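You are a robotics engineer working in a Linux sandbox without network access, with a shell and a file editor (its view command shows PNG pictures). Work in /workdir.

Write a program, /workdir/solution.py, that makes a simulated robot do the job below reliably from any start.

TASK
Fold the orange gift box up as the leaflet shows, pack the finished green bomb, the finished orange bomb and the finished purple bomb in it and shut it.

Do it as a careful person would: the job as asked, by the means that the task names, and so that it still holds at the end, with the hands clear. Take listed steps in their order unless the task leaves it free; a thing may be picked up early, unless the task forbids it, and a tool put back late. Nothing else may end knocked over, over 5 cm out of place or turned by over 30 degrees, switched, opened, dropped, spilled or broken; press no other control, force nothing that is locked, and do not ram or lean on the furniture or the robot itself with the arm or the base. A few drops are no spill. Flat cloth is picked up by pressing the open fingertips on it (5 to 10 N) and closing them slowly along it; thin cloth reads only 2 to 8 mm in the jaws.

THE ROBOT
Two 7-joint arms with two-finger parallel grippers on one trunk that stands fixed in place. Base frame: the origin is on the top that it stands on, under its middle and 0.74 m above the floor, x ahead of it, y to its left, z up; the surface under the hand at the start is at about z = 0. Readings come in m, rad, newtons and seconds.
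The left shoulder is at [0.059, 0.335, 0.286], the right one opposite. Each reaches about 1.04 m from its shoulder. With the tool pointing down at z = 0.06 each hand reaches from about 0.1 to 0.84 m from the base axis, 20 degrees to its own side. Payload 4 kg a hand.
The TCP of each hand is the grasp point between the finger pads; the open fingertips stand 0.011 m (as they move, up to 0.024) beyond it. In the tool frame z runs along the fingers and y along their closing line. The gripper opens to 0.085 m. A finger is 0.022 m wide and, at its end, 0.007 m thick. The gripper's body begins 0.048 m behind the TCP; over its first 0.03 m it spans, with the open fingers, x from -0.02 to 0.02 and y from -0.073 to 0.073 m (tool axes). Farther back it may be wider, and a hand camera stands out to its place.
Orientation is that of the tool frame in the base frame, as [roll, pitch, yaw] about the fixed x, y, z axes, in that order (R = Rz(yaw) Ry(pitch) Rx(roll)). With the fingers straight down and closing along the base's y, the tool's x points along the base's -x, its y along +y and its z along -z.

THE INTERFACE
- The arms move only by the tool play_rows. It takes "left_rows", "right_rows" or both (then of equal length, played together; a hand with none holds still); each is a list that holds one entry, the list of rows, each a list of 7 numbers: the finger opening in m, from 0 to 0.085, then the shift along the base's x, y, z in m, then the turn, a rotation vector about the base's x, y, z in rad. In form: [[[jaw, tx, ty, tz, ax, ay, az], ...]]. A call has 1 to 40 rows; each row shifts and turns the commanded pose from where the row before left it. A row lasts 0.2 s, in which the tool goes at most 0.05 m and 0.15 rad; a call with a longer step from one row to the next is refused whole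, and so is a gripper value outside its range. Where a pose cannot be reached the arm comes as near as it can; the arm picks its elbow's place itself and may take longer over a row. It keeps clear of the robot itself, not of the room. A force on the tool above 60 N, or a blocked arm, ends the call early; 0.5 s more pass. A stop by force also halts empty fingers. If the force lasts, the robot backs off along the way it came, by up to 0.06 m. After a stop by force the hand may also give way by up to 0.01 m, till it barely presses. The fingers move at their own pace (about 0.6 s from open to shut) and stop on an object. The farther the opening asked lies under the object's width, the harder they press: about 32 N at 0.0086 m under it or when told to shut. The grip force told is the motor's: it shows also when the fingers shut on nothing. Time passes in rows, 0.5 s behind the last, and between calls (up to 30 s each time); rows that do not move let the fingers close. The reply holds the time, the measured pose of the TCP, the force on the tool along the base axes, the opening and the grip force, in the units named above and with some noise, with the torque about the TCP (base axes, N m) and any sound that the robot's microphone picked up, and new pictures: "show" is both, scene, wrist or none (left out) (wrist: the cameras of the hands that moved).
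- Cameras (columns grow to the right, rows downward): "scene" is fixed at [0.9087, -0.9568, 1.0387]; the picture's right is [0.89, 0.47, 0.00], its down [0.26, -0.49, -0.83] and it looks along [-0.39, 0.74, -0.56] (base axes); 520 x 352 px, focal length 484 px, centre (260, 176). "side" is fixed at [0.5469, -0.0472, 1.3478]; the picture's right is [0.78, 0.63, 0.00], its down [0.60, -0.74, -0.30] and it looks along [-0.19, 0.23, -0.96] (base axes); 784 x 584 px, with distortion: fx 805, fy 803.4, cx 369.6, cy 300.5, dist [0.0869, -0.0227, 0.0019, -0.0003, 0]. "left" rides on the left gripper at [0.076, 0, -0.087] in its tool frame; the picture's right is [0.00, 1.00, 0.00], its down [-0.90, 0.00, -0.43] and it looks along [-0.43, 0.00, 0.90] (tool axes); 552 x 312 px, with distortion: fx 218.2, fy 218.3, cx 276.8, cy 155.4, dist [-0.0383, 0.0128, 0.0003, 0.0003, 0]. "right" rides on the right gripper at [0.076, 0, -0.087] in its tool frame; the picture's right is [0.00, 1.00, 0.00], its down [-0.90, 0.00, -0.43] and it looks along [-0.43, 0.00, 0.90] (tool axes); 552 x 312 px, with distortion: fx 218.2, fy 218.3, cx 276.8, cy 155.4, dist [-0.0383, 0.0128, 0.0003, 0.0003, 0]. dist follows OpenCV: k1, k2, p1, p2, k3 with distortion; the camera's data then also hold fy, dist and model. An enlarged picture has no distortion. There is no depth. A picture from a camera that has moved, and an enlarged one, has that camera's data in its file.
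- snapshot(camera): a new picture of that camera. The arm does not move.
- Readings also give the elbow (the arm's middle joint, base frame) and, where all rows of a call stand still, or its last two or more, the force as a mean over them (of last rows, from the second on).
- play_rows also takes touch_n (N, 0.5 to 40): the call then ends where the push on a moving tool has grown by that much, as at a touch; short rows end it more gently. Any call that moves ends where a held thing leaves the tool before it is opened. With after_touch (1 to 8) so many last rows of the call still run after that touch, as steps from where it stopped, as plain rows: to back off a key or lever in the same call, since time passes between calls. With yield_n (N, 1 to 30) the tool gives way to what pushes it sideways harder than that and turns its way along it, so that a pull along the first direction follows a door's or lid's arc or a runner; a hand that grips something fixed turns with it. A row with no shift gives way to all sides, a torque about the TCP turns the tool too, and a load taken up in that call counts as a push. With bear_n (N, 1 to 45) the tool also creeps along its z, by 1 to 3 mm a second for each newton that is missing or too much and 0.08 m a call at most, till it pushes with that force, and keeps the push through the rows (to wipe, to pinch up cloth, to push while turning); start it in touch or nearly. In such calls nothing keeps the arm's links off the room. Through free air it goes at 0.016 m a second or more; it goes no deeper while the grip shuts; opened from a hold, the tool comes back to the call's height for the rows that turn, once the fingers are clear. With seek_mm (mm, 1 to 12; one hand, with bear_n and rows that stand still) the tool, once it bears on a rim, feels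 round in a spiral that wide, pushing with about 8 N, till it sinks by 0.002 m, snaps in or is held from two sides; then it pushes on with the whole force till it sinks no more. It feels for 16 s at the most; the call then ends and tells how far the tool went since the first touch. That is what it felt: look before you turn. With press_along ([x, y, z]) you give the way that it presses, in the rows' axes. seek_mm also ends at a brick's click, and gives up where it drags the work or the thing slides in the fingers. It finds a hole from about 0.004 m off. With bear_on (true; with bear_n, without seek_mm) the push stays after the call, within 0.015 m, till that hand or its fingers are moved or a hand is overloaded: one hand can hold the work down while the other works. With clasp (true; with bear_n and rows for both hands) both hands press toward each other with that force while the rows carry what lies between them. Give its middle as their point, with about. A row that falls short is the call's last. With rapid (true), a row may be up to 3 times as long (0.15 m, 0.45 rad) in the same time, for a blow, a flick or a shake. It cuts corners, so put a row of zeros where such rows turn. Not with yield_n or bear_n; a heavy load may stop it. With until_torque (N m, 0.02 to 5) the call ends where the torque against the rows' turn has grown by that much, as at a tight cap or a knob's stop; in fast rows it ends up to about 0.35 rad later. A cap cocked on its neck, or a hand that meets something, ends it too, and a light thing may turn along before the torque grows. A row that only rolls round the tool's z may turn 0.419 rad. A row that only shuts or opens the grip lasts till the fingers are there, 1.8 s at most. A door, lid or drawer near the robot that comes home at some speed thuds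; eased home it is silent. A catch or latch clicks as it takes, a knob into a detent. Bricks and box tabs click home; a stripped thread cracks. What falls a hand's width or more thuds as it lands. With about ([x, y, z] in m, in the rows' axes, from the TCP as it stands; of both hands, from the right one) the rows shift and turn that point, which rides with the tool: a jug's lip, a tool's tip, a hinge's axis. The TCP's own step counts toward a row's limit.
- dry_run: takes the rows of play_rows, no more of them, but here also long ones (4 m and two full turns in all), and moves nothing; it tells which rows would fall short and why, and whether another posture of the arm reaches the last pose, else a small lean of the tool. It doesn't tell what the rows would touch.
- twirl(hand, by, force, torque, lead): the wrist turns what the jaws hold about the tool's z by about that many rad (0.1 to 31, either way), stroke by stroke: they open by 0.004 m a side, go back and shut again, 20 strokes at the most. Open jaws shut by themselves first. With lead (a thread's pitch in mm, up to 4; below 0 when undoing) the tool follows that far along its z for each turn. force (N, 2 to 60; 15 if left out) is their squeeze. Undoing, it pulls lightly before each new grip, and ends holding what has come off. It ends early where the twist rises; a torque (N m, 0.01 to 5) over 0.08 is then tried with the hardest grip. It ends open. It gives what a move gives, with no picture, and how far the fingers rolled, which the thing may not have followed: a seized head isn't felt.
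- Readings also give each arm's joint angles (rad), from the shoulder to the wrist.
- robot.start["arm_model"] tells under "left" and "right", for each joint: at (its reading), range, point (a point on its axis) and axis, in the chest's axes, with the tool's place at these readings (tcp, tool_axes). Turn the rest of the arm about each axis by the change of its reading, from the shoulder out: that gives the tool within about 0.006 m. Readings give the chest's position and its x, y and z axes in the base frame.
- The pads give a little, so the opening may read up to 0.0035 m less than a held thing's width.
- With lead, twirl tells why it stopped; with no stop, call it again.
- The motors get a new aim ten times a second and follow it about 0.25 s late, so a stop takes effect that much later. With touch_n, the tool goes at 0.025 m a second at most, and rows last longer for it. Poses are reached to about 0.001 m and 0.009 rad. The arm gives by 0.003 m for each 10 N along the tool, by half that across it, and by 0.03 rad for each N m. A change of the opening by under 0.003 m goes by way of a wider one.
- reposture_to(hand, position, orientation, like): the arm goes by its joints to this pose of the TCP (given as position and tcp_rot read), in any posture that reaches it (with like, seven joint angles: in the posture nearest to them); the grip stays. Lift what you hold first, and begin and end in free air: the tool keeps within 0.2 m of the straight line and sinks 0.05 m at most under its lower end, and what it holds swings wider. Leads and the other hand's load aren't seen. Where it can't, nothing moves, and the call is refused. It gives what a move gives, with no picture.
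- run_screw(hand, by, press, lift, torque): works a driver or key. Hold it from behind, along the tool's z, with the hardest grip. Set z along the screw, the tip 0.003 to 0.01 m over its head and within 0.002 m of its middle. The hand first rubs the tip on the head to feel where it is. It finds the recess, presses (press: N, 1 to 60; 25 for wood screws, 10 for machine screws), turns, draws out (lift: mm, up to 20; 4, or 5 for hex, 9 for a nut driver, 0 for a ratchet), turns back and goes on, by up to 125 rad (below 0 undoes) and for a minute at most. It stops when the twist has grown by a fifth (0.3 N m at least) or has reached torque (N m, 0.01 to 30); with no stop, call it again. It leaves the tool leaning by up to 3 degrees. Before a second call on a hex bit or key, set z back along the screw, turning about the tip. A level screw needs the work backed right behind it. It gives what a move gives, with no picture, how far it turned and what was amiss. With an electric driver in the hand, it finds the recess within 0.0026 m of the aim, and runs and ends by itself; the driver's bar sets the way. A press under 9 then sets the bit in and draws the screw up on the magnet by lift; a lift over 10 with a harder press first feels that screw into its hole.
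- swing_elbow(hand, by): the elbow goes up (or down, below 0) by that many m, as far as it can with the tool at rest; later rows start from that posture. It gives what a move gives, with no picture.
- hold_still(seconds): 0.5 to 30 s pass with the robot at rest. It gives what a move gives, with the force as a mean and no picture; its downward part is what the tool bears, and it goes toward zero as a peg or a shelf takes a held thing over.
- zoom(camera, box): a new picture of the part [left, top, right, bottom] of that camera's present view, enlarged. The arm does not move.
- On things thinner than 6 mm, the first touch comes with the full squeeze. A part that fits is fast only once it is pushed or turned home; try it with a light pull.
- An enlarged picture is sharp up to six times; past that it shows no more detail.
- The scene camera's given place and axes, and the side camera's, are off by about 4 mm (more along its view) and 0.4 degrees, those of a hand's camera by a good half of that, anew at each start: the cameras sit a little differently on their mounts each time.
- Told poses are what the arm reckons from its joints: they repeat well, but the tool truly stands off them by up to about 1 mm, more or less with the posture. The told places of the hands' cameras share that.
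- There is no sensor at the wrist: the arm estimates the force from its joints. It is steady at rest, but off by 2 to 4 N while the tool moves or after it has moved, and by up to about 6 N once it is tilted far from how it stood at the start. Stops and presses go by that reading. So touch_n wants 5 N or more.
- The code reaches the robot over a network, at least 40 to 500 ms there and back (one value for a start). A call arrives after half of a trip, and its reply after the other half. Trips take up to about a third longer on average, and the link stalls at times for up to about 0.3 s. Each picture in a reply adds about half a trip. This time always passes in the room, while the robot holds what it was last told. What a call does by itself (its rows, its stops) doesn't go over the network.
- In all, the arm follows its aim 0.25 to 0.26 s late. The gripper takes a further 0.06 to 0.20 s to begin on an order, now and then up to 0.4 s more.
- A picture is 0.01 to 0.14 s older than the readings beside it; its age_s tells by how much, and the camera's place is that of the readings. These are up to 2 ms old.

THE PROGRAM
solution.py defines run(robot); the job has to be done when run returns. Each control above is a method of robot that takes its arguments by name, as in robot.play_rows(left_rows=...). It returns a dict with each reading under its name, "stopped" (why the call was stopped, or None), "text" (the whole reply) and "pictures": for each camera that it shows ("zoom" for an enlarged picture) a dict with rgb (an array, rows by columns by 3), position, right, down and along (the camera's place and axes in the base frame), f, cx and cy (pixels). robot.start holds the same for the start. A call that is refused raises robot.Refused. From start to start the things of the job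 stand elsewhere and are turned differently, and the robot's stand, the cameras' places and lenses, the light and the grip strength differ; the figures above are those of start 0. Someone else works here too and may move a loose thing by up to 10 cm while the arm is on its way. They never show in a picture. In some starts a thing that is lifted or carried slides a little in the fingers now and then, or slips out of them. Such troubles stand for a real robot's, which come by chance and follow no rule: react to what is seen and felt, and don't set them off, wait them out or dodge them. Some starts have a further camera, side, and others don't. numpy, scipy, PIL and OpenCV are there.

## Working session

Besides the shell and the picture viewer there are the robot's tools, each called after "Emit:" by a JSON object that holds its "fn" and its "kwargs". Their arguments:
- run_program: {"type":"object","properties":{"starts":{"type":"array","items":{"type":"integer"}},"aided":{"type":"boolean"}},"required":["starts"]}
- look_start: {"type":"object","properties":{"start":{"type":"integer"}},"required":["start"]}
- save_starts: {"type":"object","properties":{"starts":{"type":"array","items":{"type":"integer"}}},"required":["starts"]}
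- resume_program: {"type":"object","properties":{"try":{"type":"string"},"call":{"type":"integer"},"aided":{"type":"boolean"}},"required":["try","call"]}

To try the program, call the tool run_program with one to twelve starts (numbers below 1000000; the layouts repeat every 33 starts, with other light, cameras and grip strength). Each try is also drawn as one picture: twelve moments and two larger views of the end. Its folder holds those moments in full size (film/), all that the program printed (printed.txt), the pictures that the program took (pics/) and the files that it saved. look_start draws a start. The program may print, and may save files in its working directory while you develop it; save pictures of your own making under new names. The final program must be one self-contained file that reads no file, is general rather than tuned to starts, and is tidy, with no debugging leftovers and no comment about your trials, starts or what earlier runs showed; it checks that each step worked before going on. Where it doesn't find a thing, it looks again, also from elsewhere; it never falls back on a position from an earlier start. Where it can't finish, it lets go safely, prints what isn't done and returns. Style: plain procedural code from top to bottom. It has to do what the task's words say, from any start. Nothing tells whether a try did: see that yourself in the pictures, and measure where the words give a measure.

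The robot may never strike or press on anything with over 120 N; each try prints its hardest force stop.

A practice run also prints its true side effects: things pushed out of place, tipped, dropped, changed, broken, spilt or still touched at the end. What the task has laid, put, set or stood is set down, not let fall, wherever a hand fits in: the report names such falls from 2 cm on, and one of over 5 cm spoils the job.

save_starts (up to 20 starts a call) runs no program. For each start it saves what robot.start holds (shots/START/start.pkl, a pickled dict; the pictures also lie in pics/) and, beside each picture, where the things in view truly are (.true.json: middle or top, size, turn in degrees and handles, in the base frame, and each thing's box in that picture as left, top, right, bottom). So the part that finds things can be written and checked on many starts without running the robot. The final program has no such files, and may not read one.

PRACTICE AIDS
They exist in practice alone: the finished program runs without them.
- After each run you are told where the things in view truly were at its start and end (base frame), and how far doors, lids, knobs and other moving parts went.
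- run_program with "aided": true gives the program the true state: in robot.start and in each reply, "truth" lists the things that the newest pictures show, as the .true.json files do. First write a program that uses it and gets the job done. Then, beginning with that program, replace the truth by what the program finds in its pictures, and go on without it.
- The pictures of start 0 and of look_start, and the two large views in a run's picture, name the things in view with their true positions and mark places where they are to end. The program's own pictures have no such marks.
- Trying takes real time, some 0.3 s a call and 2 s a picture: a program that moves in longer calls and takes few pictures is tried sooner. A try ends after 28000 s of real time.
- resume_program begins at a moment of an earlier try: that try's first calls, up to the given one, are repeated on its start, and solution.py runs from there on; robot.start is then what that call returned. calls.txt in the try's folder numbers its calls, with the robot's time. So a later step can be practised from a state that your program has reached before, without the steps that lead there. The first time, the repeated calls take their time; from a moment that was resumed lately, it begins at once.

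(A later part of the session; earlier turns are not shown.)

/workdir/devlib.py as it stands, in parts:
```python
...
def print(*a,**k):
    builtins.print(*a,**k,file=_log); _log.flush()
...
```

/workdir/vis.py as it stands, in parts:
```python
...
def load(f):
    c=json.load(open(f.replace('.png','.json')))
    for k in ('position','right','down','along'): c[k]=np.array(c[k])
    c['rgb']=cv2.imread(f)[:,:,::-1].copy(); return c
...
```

View /workdir/v/a.png

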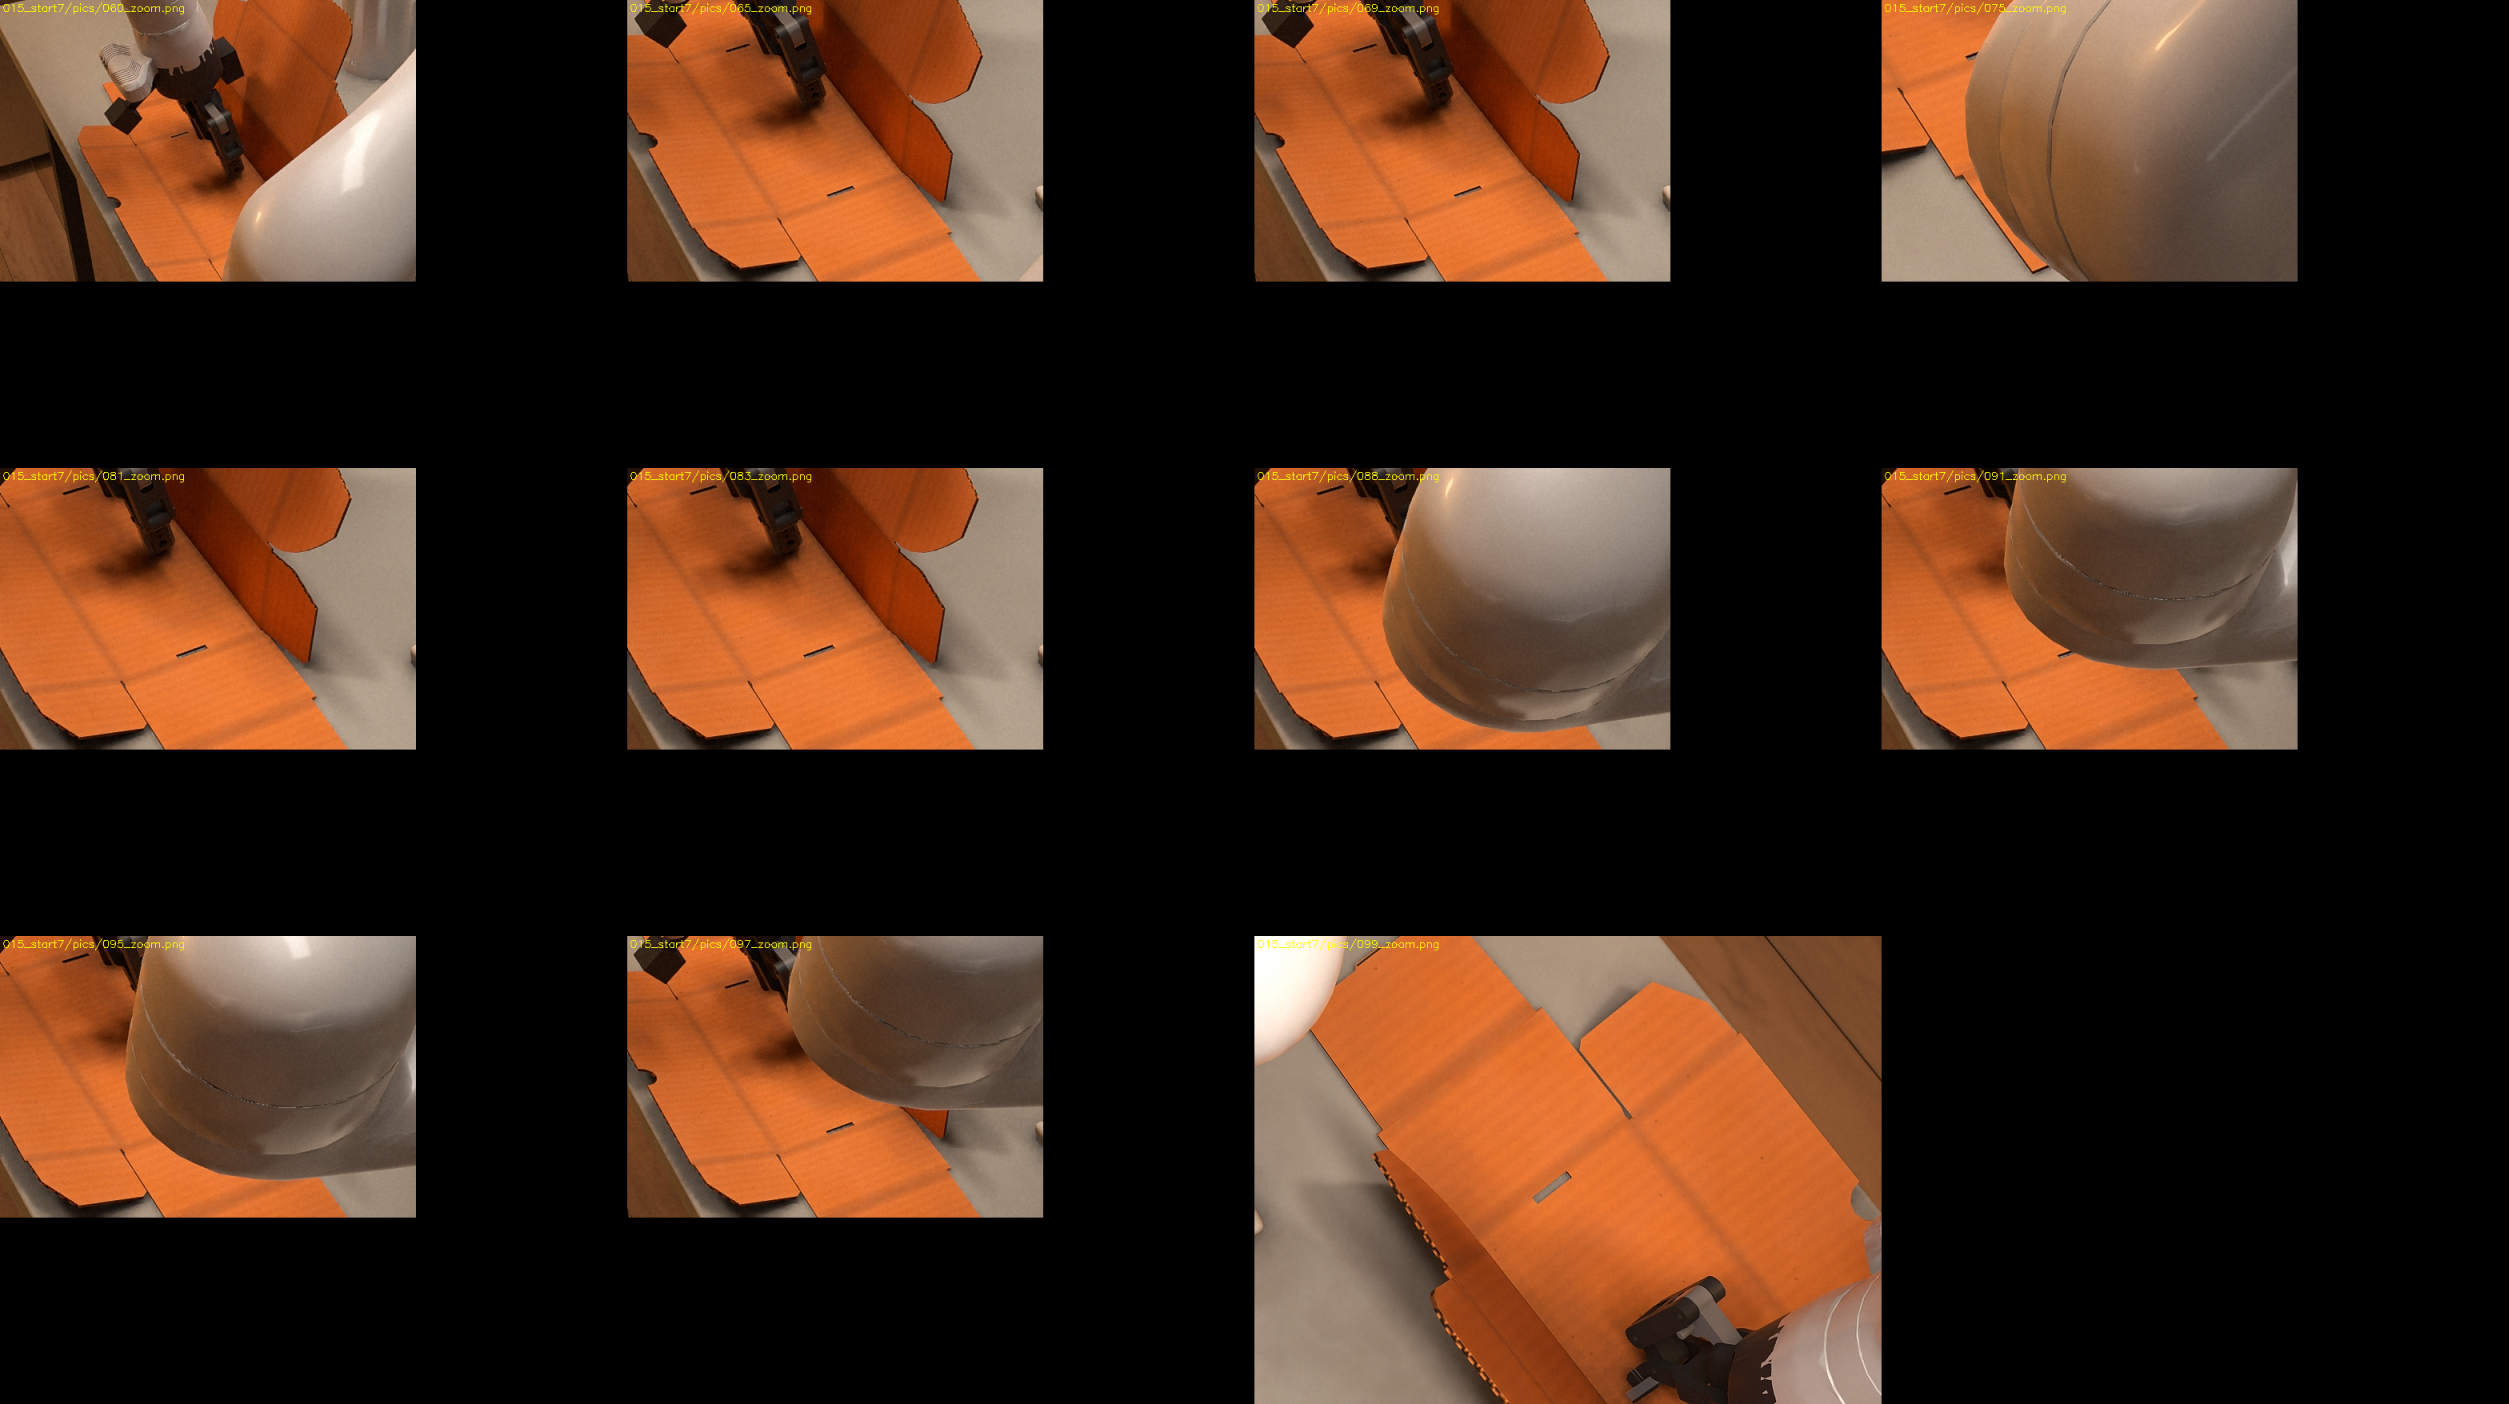

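```bash
cd /workdir && ls runs/015_start7; sed -n 36,42p runs/015_start7/calls.txt | cut -c1-400; python3 - <<'E'
import pickle
s=pickle.load(open('shots/7/start.pkl','rb'))
print({k:v for k,v in s.items() if k not in('pictures','text','arm_model')})
print(s['arm_model'])
E
```

```text
calls.txt
film
film.png
log.txt
pics
printed.txt
solution.py
36 77.0 s snapshot
37 78.2 s play_rows
38 79.0 s play_rows
39 80.1 s play_rows
40 80.9 s play_rows
41 82.9 s play_rows
42 84.7 s play_rows
{'stopped': None, 'clock': 0.0, 'left_position': [0.4487, 0.1026, 0.3063], 'left_tcp_rot': [-3.138, 0.002, -3.138], 'left_contact_force': [0.0, 0.0, 0.0], 'left_moment': [0.0, 0.0, 0.0], 'left_finger_gap': 0.0851, 'left_grip_force': 0.1, 'left_joint angles': [0.155, 0.4, -0.555, 1.422, 0.209, 1.375, 2.423], 'left_elbow': [0.22, 0.3109, 0.6751], 'right_position': [0.4062, -0.2155, 0.2751], 'right_tcp_rot': [-3.141, 0.0, 3.141], 'right_contact_force': [0.0, 0.0, 0.0], 'right_moment': [0.0, 0.0, 0.0], 'right_finger_gap': 0.0851, 'right_grip_force': 0.0, 'right_joint angles': [-0.565, 0.4, -1.211, 1.749, 0.391, 1.269, 2.402], 'right_elbow': [0.188, -0.423, 0.6761], 'chest position': [0.0002, -0.0001, 0.2859], 'chest axes': [[1.0, -0.0002, 0.0], [0.0002, 1.0, 0.0], [0.0, 0.0, 1.0]]}
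{'left': {'at': [0.15586, 0.39933, -0.55554, 1.42332, 0.20926, 1.37497, 2.42234], 'range': [[-3.05433, 3.05433], [-2.19911, 2.19911], [-3.05433, 3.05433], [0.03491, 2.53073], [-3.05433, 3.05433], [-2.04204, 2.04204], [-3.05433, 3.05433]], 'point': [[0.06, 0.33, -0.1283], [0.0608, 0.3353, 0.0], [0.1426, 0.3289, 0.1939], [0.2195, 0.3114, 0.389], [0.3699, 0.1722, 0.3504], [0.4483, 0.1038, 0.3302], [0.4484, 0.1031, 0.1627]], 'axis': [[0.0, 0.0, -1.0], [0.1552, 0.9879, 0.0], [0.3841, -0.0603, 0.9213], [0.6119, 0.7639, -0.205], [0.7404, -0.6444, -0.1913], [0.6563, 0.7545, -0.0012], [0.0018, -0.0031, -1.0]], 'slides': [False, False, False, False, False, False, False], 'tcp': [0.4487, 0.1027, 0.0207], 'tool_axes': [[-1.0, -0.0033, -0.0017], [-0.0033, 1.0, -0.0031], [0.0018, -0.0031, -1.0]]}, 'right': {'at': [-0.56601, 0.39985, -1.21196, 1.74865, 0.39165, 1.2692, 2.40105], 'range': [[-3.05433, 3.05433], [-2.19911, 2.19911], [-3.05433, 3.05433], [0.03491, 2.53073], [-3.05433, 3.05433], [-2.04204, 2.04204], [-3.05433, 3.05433]], 'point': [[0.06, -0.33, -0.1283], [0.0571, -0.3345, 0.0], [0.1228, -0.3838, 0.1938], [0.1885, -0.4229, 0.3899], [0.332, -0.2839, 0.3302], [0.4065, -0.2155, 0.2987], [0.4063, -0.2154, 0.1313]], 'axis': [[0.0, 0.0, 1.0], [0.5363, 0.844, 0.0], [-0.3286, 0.2088, -0.9211], [-0.5395, 0.759, 0.3645], [-0.7048, -0.644, 0.2976], [-0.6745, 0.7383, 0.0001], [0.0004, 0.0002, 1.0]], 'slides': [False, False, False, False, False, False, False], 'tcp': [0.4063, -0.2155, -0.0108], 'tool_axes': [[-1.0, 0.0003, 0.0004], [0.0003, 1.0, -0.0002], [-0.0004, -0.0002, -1.0]]}}
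```

```bash
cd /workdir; ls; cat devlib.py; cat lib2.py
```

```text
devlib.py
e1.py
e2.py
e3.py
e4.py
e5.py
e6.py
last.sh
lay.py
lib2.py
maps.py
mk.sh
mont.py
pics
runs
shots
show_true.py
solution.py
start0
t.py
true_poses.json
v
vis.py
import numpy as np, cv2, json, pickle, time
from scipy.spatial.transform import Rotation as Rot
np.set_printoptions(precision=4,suppress=True,linewidth=200)
HANDS=('left','right')
def rz(a): return Rot.from_rotvec([0,0,a]).as_matrix()
def rv(v): return Rot.from_rotvec(v).as_matrix()
def down(yaw): # yaw: direction of tool x
    c,s=np.cos(yaw),np.sin(yaw)
    return np.array([[c,s,0],[s,-c,0],[0,0,-1.]])
class Dev:
    def __init__(s,robot):
        s.r=robot; s.last=robot.start; s.truth={}
        s.sync(); s.note(robot.start)
    def meas(s,h):
        return np.array(s.last[h+'_position']),Rot.from_euler('xyz',s.last[h+'_tcp_rot']).as_matrix()
    def sync(s,hands=HANDS):
        if not hasattr(s,'p'): s.p={};s.R={};s.j={}
        for h in hands:
            s.p[h],s.R[h]=s.meas(h)
            if h not in s.j: s.j[h]=min(.085,max(0,s.last[h+'_finger_gap']))
    def note(s,r):
        if 'left_position' in r: s.last=r
        t=r.get('truth')
        if t:
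            if isinstance(t,dict): t=t.get('things',t)
            for x in t: s.truth[x['name'].replace('orange gift box ','')]=x
        return r
    def angles(s):
        return {k:v['now'] for k,v in s.truth.items() if 'now' in v}
    def path(s,keys,step=.04,rstep=.12,**kw):
        """keys: list of dict hand->(p,R,jaw) (None keeps), optional 'n'"""
        hands=[h for h in HANDS if any(h in k for k in keys)]
        rows={h:[] for h in hands}
        for k in keys:
            n=k.get('n',1); d={}
            for h in hands:
                p,R,j=k.get(h,(None,None,None))
                p=s.p[h] if p is None else np.array(p,float); R=s.R[h] if R is None else R; j=s.j[h] if j is None else j
                w=Rot.from_matrix(R@s.R[h].T).as_rotvec(); dp=p-s.p[h]
                n=max(n,int(np.ceil(np.linalg.norm(dp)/k.get('step',step)-1e-6)),int(np.ceil(np.linalg.norm(w)/rstep-1e-6)))
                d[h]=(dp,w,s.j[h],j); s.p[h],s.R[h],s.j[h]=p,R,j
            for h in hands:
                dp,w,j0,j1=d[h]
                rows[h]+=[[float(j0+(j1-j0)*(i+1)/n),*map(float,dp/n),*map(float,w/n)] for i in range(n)]
        N=len(rows[hands[0]])
        for i in range(0,N,40):
            a={h+'_rows':[[[min(.085,max(0,q[0]))]+q[1:] for q in rows[h][i:i+40]]] for h in hands}
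            k2=dict(kw)
            if i+40<N: k2.pop('show',None)
            r=s.note(s.r.play_rows(**a,**k2))
            if r['stopped']:
                print('STOP',r['stopped'][:70]); s.sync(hands); break
        return r
    def go(s,h,p=None,R=None,j=None,n=1,**kw):
        return s.path([{h:(p,R,j),'n':n}],**kw)
    def snap(s,cam):
        return s.note(s.r.snapshot(camera=cam))
    def zoom_at(s,cam,c,P,half):
        P=np.array(P)-c['position']; z=P@c['along']
        u=c['cx']+c['f']*(P@c['right'])/z; v=c['cy']+c['f']*(P@c['down'])/z
        H,W=c['rgb'].shape[:2]; a=half*c['f']/z; b=a*H/W
        return s.note(s.r.zoom(camera=cam,box=[int(max(0,u-a)),int(max(0,v-b)),int(min(W,u+a)),int(min(H,v+b))]))
    def st(s,h):
        l=s.last
        return f"t={l['clock']} p={np.array(l[h+'_position'])} err={(s.meas(h)[0]-s.p[h])*1000} F={l[h+'_contact_force']} gap={l[h+'_finger_gap']} grip={l[h+'_grip_force']}"
class Box:
    def __init__(s,x,y,yaw): s.o=np.array([x,y,0.]); s.yaw=yaw; s.R=rz(yaw)
    def P(s,X,Y,Z): return s.o+s.R@np.array([X,Y,Z])/1000
    def inv(s,p): return s.R.T@(np.array(p)-s.o)*1000
    def ori(s,yaw,tx=0,ty=0):
        "tool x towards yaw (deg, box frame); hand body leans to +X by tx and to +Y by ty degrees"
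        return s.R@rv(np.radians([-ty,tx,0]))@down(np.radians(yaw))
    def tip(s,X,Y,Z,R,j=0.,ext=.024): return (s.P(X,Y,Z)-R[:,2]*ext,R,j)
def brief(d,names=None):
    a=d.angles(); b=d.truth['orange gift box']
    ab=lambda k:''.join(w[0] for w in k.split()).upper()
    return f"box {b['centre']} {b['yaw']} t{b['tilt']} "+' '.join(f'{ab(k)}={v:.0f}' for k,v in sorted(a.items()) if abs(v)>.5)
import builtins
_log=open('log.txt','w')
def print(*a,**k):
    builtins.print(*a,**k,file=_log); _log.flush()
def ext(g): return .024-(np.sqrt(.057**2-.005**2)-np.sqrt(.057**2-(g/2-.005)**2))
def at(P,R,j,y=0.,back=0.,x=0.):
    "pose with the tool point (x,y,ext-back) at P"
    return (P-R@np.array([x,y,ext(j)-back]),R,j)
S=lambda a:np.sin(np.radians(a)); C=lambda a:np.cos(np.radians(a))
class W:
    def __init__(s,robot,pose=None):
        s.d=Dev(robot); s.r=robot; s.cs=robot.start['pictures'].get('scene') or robot.snapshot(camera='scene')['pictures']['scene']
        if pose: s.b=Box(*pose)
        else: s.refresh()
    def refresh(s):
        t=s.d.truth['orange gift box']; s.b=Box(t['centre'][0],t['centre'][1],np.radians(t['yaw']))
    def ori(s,yaw=-90,lean=0,fwd=0):
        return s.b.R@rv([0,np.radians(lean),0])@rv([np.radians(fwd),0,0])@down(np.radians(yaw))
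    def K(s,X,Y,Z,yaw=-90,lean=0,fwd=0,gap=0,x=0,y=0):
        return at(s.b.P(X,Y,Z),s.ori(yaw,lean,fwd),gap/1000,y=y/1000,x=x/1000)
    def tip(s,h):
        p,R=s.d.meas(h); return s.b.inv(p+R[:,2]*ext(s.d.last[h+'_finger_gap'])).round(1)
    def rep(s,t,h):
        print(t,s.tip(h),(s.b.R.T@s.d.last[h+'_contact_force']).round(1),'g%.1f'%(1000*s.d.last[h+'_finger_gap']),brief(s.d))
    def mv(s,h,ks,**kw): return s.d.path([k if isinstance(k,dict) else {h:k} for k in ks],**kw)
    def touch(s,h,k,n=6):
        return s.d.path([{h:k,'step':.002}],touch_n=n)
    def hold(s,h,X,Y,n=35,**o):
        s.mv(h,[s.K(X,Y,14,**o)]); s.touch(h,s.K(X,Y,-12,**o))
        s.d.note(s.r.play_rows(**{h+'_rows':[[[s.d.j[h]]+[0]*6]*6]},bear_n=n,bear_on=True,press_along=[0,0,-1])); s.d.sync([h])
    def look(s,X=0,Y=0,Z=60,half=.22,cam='scene'):
        c=s.cs if cam=='scene' else SIDE(s)
        s.d.zoom_at(cam,c,s.b.P(X,Y,Z),half)
    def wait(s,t): s.d.note(s.r.hold_still(seconds=t))
    def all(s):
        s.d.snap('side')
def SIDE(s):
    if not hasattr(s,'cd'): s.cd=s.d.snap('side')['pictures']['side']
    return s.cd
def letgo(w,h,up=.04):
    w.d.go(h,w.d.p[h]+[0,0,up],n=3); w.d.path([{h:(None,None,None),'n':1}]); w.d.sync([h])
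def ear(w,h,s,t,top=160,wait=2,lean=50):
    def E(e,rho=None):
        rho=rho or np.interp(e,[90,150],[30,38]); off=11*abs(C(e))+4.5*abs(S(e))+1.25
        return w.K(s*(104+rho*C(e)+off*S(e)),t*(51-rho*S(e)+off*C(e)),15,lean=s*lean)
    w.mv(h,[w.K(s*185,t*20,22,lean=s*lean),w.K(s*180,t*100,18,lean=s*lean)]+[E(e) for e in range(-45,top+1,15)]+[{h:E(top),'n':1+int(wait*5)}]); w.rep('ear',h)
    w.mv(h,[E(e) for e in range(top-15,60,-20)]+[w.K(s*185,t*20,22,lean=s*lean)]); w.rep(' rel',h)
def chain(t1,psi,d):
    T=np.array([107+68.5*C(t1),1.25+68.5*S(t1)]); a=t1+psi
    return T+5.9*np.array([C(t1+psi/2),S(t1+psi/2)])+d*np.array([C(a),S(a)])+1.25*np.array([S(a),-C(a)])
def outer(t1,l,off=0): return np.array([107+l*C(t1),1.25+l*S(t1)])+(1.25+off)*np.array([S(t1),-C(t1)])
def two(w,s,I,O,Y,fwd=0):
    v=O-I; g=np.linalg.norm(v); m=(I+O)/2
    return w.K(s*m[0],Y,m[1],lean=s*np.degrees(np.arctan2(-v[1],v[0])),fwd=fwd,gap=g)
```

```bash
cd /workdir; cat e5.py; cat e6.py; cat mk.sh last.sh mont.py vis.py
```

```text
def run(robot):
    w=W(robot,(.344,-.1855,np.radians(91))); d=w.d; K=w.K
    L,R='left','right'; X=-45
    F=lambda Y,Z,f=0,X=X:K(X,Y,Z,fwd=f,x=-11)
    d.path([{L:([.35,.3,.3],None,0.),R:(None,down(1.5),0.)},{L:K(X+70,100,150,0,30),R:F(-130,100)},{L:K(X+10,100,20,0,30),R:F(-125,15)}])
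    w.hold(L,X+10,100,yaw=0,lean=30); w.rep('press',L)
    w.touch(R,F(-125,-10,2)); z0=w.tip(R)[2]
    A=lambda a,r:F(-51-r*C(a),z0+r*S(a))
    d.path([{R:F(-124,z0-3,2),'n':2},{R:F(-113,z0-3,2),'n':4}]); w.rep(' push',R)
    w.mv(R,[A(a,62) for a in range(2,46,2)]); w.rep('lift45',R)
    w.mv(R,[A(a,62) for a in range(44,19,-3)]+[A(18,70),A(15,80)]); w.rep(' rel',R)
    def curl(tb,tf):
        hy,hz=51-102*C(tb),1.2+102*S(tb); a=tb+tf
        if a<=90: return F(hy-68*C(a)-1.2*S(a),max(3,hz+68*S(a)-14))
        return F(hy-54*C(a)-1.2*S(a),hz+54*S(a)-1.2*C(a))
    ks=[curl(t,20+.25*t) for t in range(0,85,4)]
    w.mv(R,[F(-125,8)]+ks[:8]); w.rep('curl28',R)
    w.mv(R,ks[8:]); w.rep('curl84',R); w.look()
    w.mv(R,ks[:7:-1]+[F(-110,100)]); w.rep(' back',R)
    # base down
    H=dict(fwd=35,gap=60)
    d.path([{R:K(-35,-60,150,**H)}]); 
    d.path([{L:K(60,100,150,0,30)},{L:K(150,150,200,0,10)}]); w.rep('free',L); w.look()
    w.mv(R,[K(-35,-10,75,**H),K(-35,-20,35,**H)])
    w.hold(R,-35,-20,**H); w.all(); w.rep('hold',R); w.refresh(); w.look()
    def N(tb,tl,X=109,s=96,over=14):
        hy,hz=51+68*C(tb),1.2+68*S(tb); a=tb+tl
        if a<=90: Y,Z=hy+s*C(a)+1.2*S(a)+5,hz+s*S(a)-over
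        else: Y,Z=hy+(s-over)*C(a)+1.2*S(a),hz+(s-over)*S(a)-1.2*C(a)
        return K(X,Y+7,Z,0,10)
    w.mv(L,[K(150,215,160,0,10),K(112,215,120,0,10),K(109,215,72,0,10),N(34,0)]); w.rep('N',L); w.look(100,150,100,.15)
    w.mv(L,[N(*q) for q in ((38,2),(42,4),(46,7),(50,10),(55,16),(60,22),(65,29))]); w.rep('N65',L)
    w.mv(L,[N(*q) for q in ((70,36),(75,42),(80,46))]); w.rep('N80',L); w.look()
    B=lambda t,r=54,X=80:K(X,51+r*C(t)+1.2*S(t)+7,1.2+r*S(t)-1.2*C(t),0,10)
    w.mv(L,[N(80,46,X=80),{L:N(85,40,X=80,s=45),'n':3},{L:B(92),'n':4}]); w.rep('B92',L); w.look()
    w.mv(L,[B(t) for t in range(96,126,4)]); w.rep('B124',L)
    w.mv(L,[B(t) for t in range(128,142,4)]); w.rep('B140',L)
    w.mv(L,[B(t) for t in range(142,157,2)]); w.rep('B156',L); w.look()
    w.wait(12); w.rep('held',L)
    w.mv(L,[B(t) for t in range(152,90,-6)]+[K(90,130,70,0,10),K(210,130,120,0,10)]); w.all(); w.rep('back',L); w.look()
def run(robot):
    w=W(robot,(.35,-.195,np.radians(90))); d=w.d; K=w.K
    L,R='left','right'; w.all()
    letgo(w,R); H=dict(fwd=15,gap=70)
    w.mv(R,[K(-45,20,40,**H)]); w.hold(R,-45,28,**H); w.rep('hold',R)
    X=65; F=lambda Y,Z:K(X,Y,Z,lean=20,x=-11)
    def Q(a):
        if a<=90: return F(-51-68*C(a)-1.2*S(a),max(5,68*S(a)-14))
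        return F(-51-54*C(a)-1.2*S(a),3+54*S(a)-1.2*C(a))
    w.mv(L,[K(230,100,120,lean=20),K(210,-130,120,lean=20),F(-130,60),F(-130,8)]+[Q(a) for a in range(17,140,8)]+[Q(a) for a in range(141,166,4)]); w.rep('over',L)
    w.wait(10); w.rep('held',L); w.look()
    w.mv(L,[Q(a) for a in range(160,60,-12)]+[F(-110,50)]); w.rep('rel',L)
    w.mv(L,[K(200,-110,50,lean=50)]); w.refresh()
    ear(w,L,1,-1); w.look(100,0,50,.15)
    ear(w,L,1,1); w.look(100,0,50,.15); w.refresh()
    s=1; Y=-25; G=lambda X,Z,f=0:K(s*X,Y,Z,lean=-s*f,y=s*7)
    w.mv(L,[K(230,0,60,lean=40),G(256,30),G(256,12)]); w.touch(L,G(255,-10,2)); z0=w.tip(L)[2]
    A=lambda p,r=61:G(175.5+5.9*C(p/2)+r*C(p),z0+5.9*S(p/2)+r*S(p))
    d.path([{L:G(253,z0-3,2),'n':2},{L:G(242.5,z0-3,2),'n':4}]); w.rep(' push',L)
    w.mv(L,[A(a) for a in range(2,41,2)]); w.rep('lift40',L); w.look(220,0,40,.1)
    w.mv(L,[A(a) for a in range(42,81,3)]); w.rep('lift80',L)
    w.mv(L,[A(a) for a in range(76,34,-5)]+[A(32,70),A(28,85)]); w.rep(' rel',L)
    Y=-10
    def B(t1,p):
        x,z=chain(t1,p,67); return K(s*x,Y,z-14,y=s*13)
    w.mv(L,[K(s*275,Y,15)]+[B(t,30+t*.4) for t in range(0,41,5)]); w.rep('b',L)
    x,z=chain(55,60,55); w.mv(L,[{L:K(s*x,Y,z,lean=s*15,gap=20,y=s*17),'n':5}]); w.rep('c',L); w.look(130,0,60,.13)
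    for t1,p,dd,l,off in ((55,90,45,60,15),(60,95,45,55,0),(75,100,43,52,0),(90,105,42,50,0),(90,125,40,48,0),(90,140,40,41,0)):
        w.mv(L,[{L:two(w,s,chain(t1,p,dd),outer(t1,l,off),Y),'n':5}]); w.rep(f'roll{t1},{p}',L)
        if p in (90,105,140): w.look(130,0,60,.13)
    w.mv(L,[{L:K(s*108.3,Y,30,gap=22,y=-s*11),'n':4}]); w.rep('h',L)
    r=w.mv(L,[{L:K(s*108.3,Y,22,gap=8,y=-s*4),'n':4},{L:K(s*104,Y,22,gap=0),'n':4}]); w.rep('pinch',L); print(r['text'][-300:]); w.look(130,0,60,.13)
    w.mv(L,[{L:K(s*104,Y,22,gap=25),'n':4},K(s*104,Y,130,gap=25),K(s*200,Y,150,gap=25)]); w.rep('off',L); w.look(100,0,50,.15); w.look(100,0,50,.15,'side')
#!/bin/bash
cat devlib.py lib2.py "$@" > solution.py
#!/bin/bash
r=$(ls -d runs/* | tail -1); echo $r; cat $r/log.txt $r/*/log.txt 2>/dev/null | grep -v 'force on the tool changed' | cut -c1-${W:-220}
ls $r/pics/*${P:-zoom}.png 2>/dev/null| grep -v /000_ > /tmp/pl; [ -s /tmp/pl ] && python3 mont.py v/a.png ${1:-3} ${2:-1} $(cat /tmp/pl)
true
import cv2,sys,numpy as np
def mont(files,out,cols=3,scale=1.0,labels=None):
    ims=[cv2.imread(f) if isinstance(f,str) else f for f in files]
    h=max(i.shape[0] for i in ims); w=max(i.shape[1] for i in ims)
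    rows=(len(ims)+cols-1)//cols
    M=np.zeros((rows*h,cols*w,3),np.uint8)
    for k,i in enumerate(ims):
        i=i.copy()
        lab=labels[k] if labels else (files[k][-28:] if isinstance(files[k],str) else str(k))
        cv2.putText(i,lab,(3,14),0,0.45,(0,255,255),1)
        M[(k//cols)*h:(k//cols)*h+i.shape[0],(k%cols)*w:(k%cols)*w+i.shape[1]]=i
    if scale!=1: M=cv2.resize(M,None,fx=scale,fy=scale,interpolation=cv2.INTER_AREA if scale<1 else cv2.INTER_CUBIC)
    cv2.imwrite(out,M)
if __name__=='__main__':
    mont(sys.argv[4:],sys.argv[1],int(sys.argv[2]),float(sys.argv[3]))
import numpy as np, cv2, json, glob
def load(f):
    c=json.load(open(f.replace('.png','.json')))
    for k in ('position','right','down','along'): c[k]=np.array(c[k])
    c['rgb']=cv2.imread(f)[:,:,::-1].copy(); return c
def proj(c,P):
    P=np.asarray(P)-c['position']; z=P@c['along']
    x=P@c['right']/z; y=P@c['down']/z
    if 'dist' in c:
        k1,k2,p1,p2,k3=c['dist']; r=x*x+y*y; s=1+k1*r+k2*r*r+k3*r**3
        x,y=x*s+2*p1*x*y+p2*(r+2*x*x),y*s+p1*(r+2*y*y)+2*p2*x*y
    return np.stack([c['cx']+c['f']*x,c['cy']+c.get('fy',c['f'])*y],-1)
def rect(c,o,yaw,xr,yr,res,z=0.0025):
    X,Y=np.meshgrid(np.arange(xr[0],xr[1],res),np.arange(yr[1],yr[0],-res))
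    cs,sn=np.cos(yaw),np.sin(yaw)
    P=np.stack([o[0]+cs*X-sn*Y,o[1]+sn*X+cs*Y,np.full_like(X,z)],-1)
    uv=proj(c,P).astype(np.float32)-.5
    return cv2.remap(c['rgb'],uv[...,0],uv[...,1],cv2.INTER_CUBIC)
```

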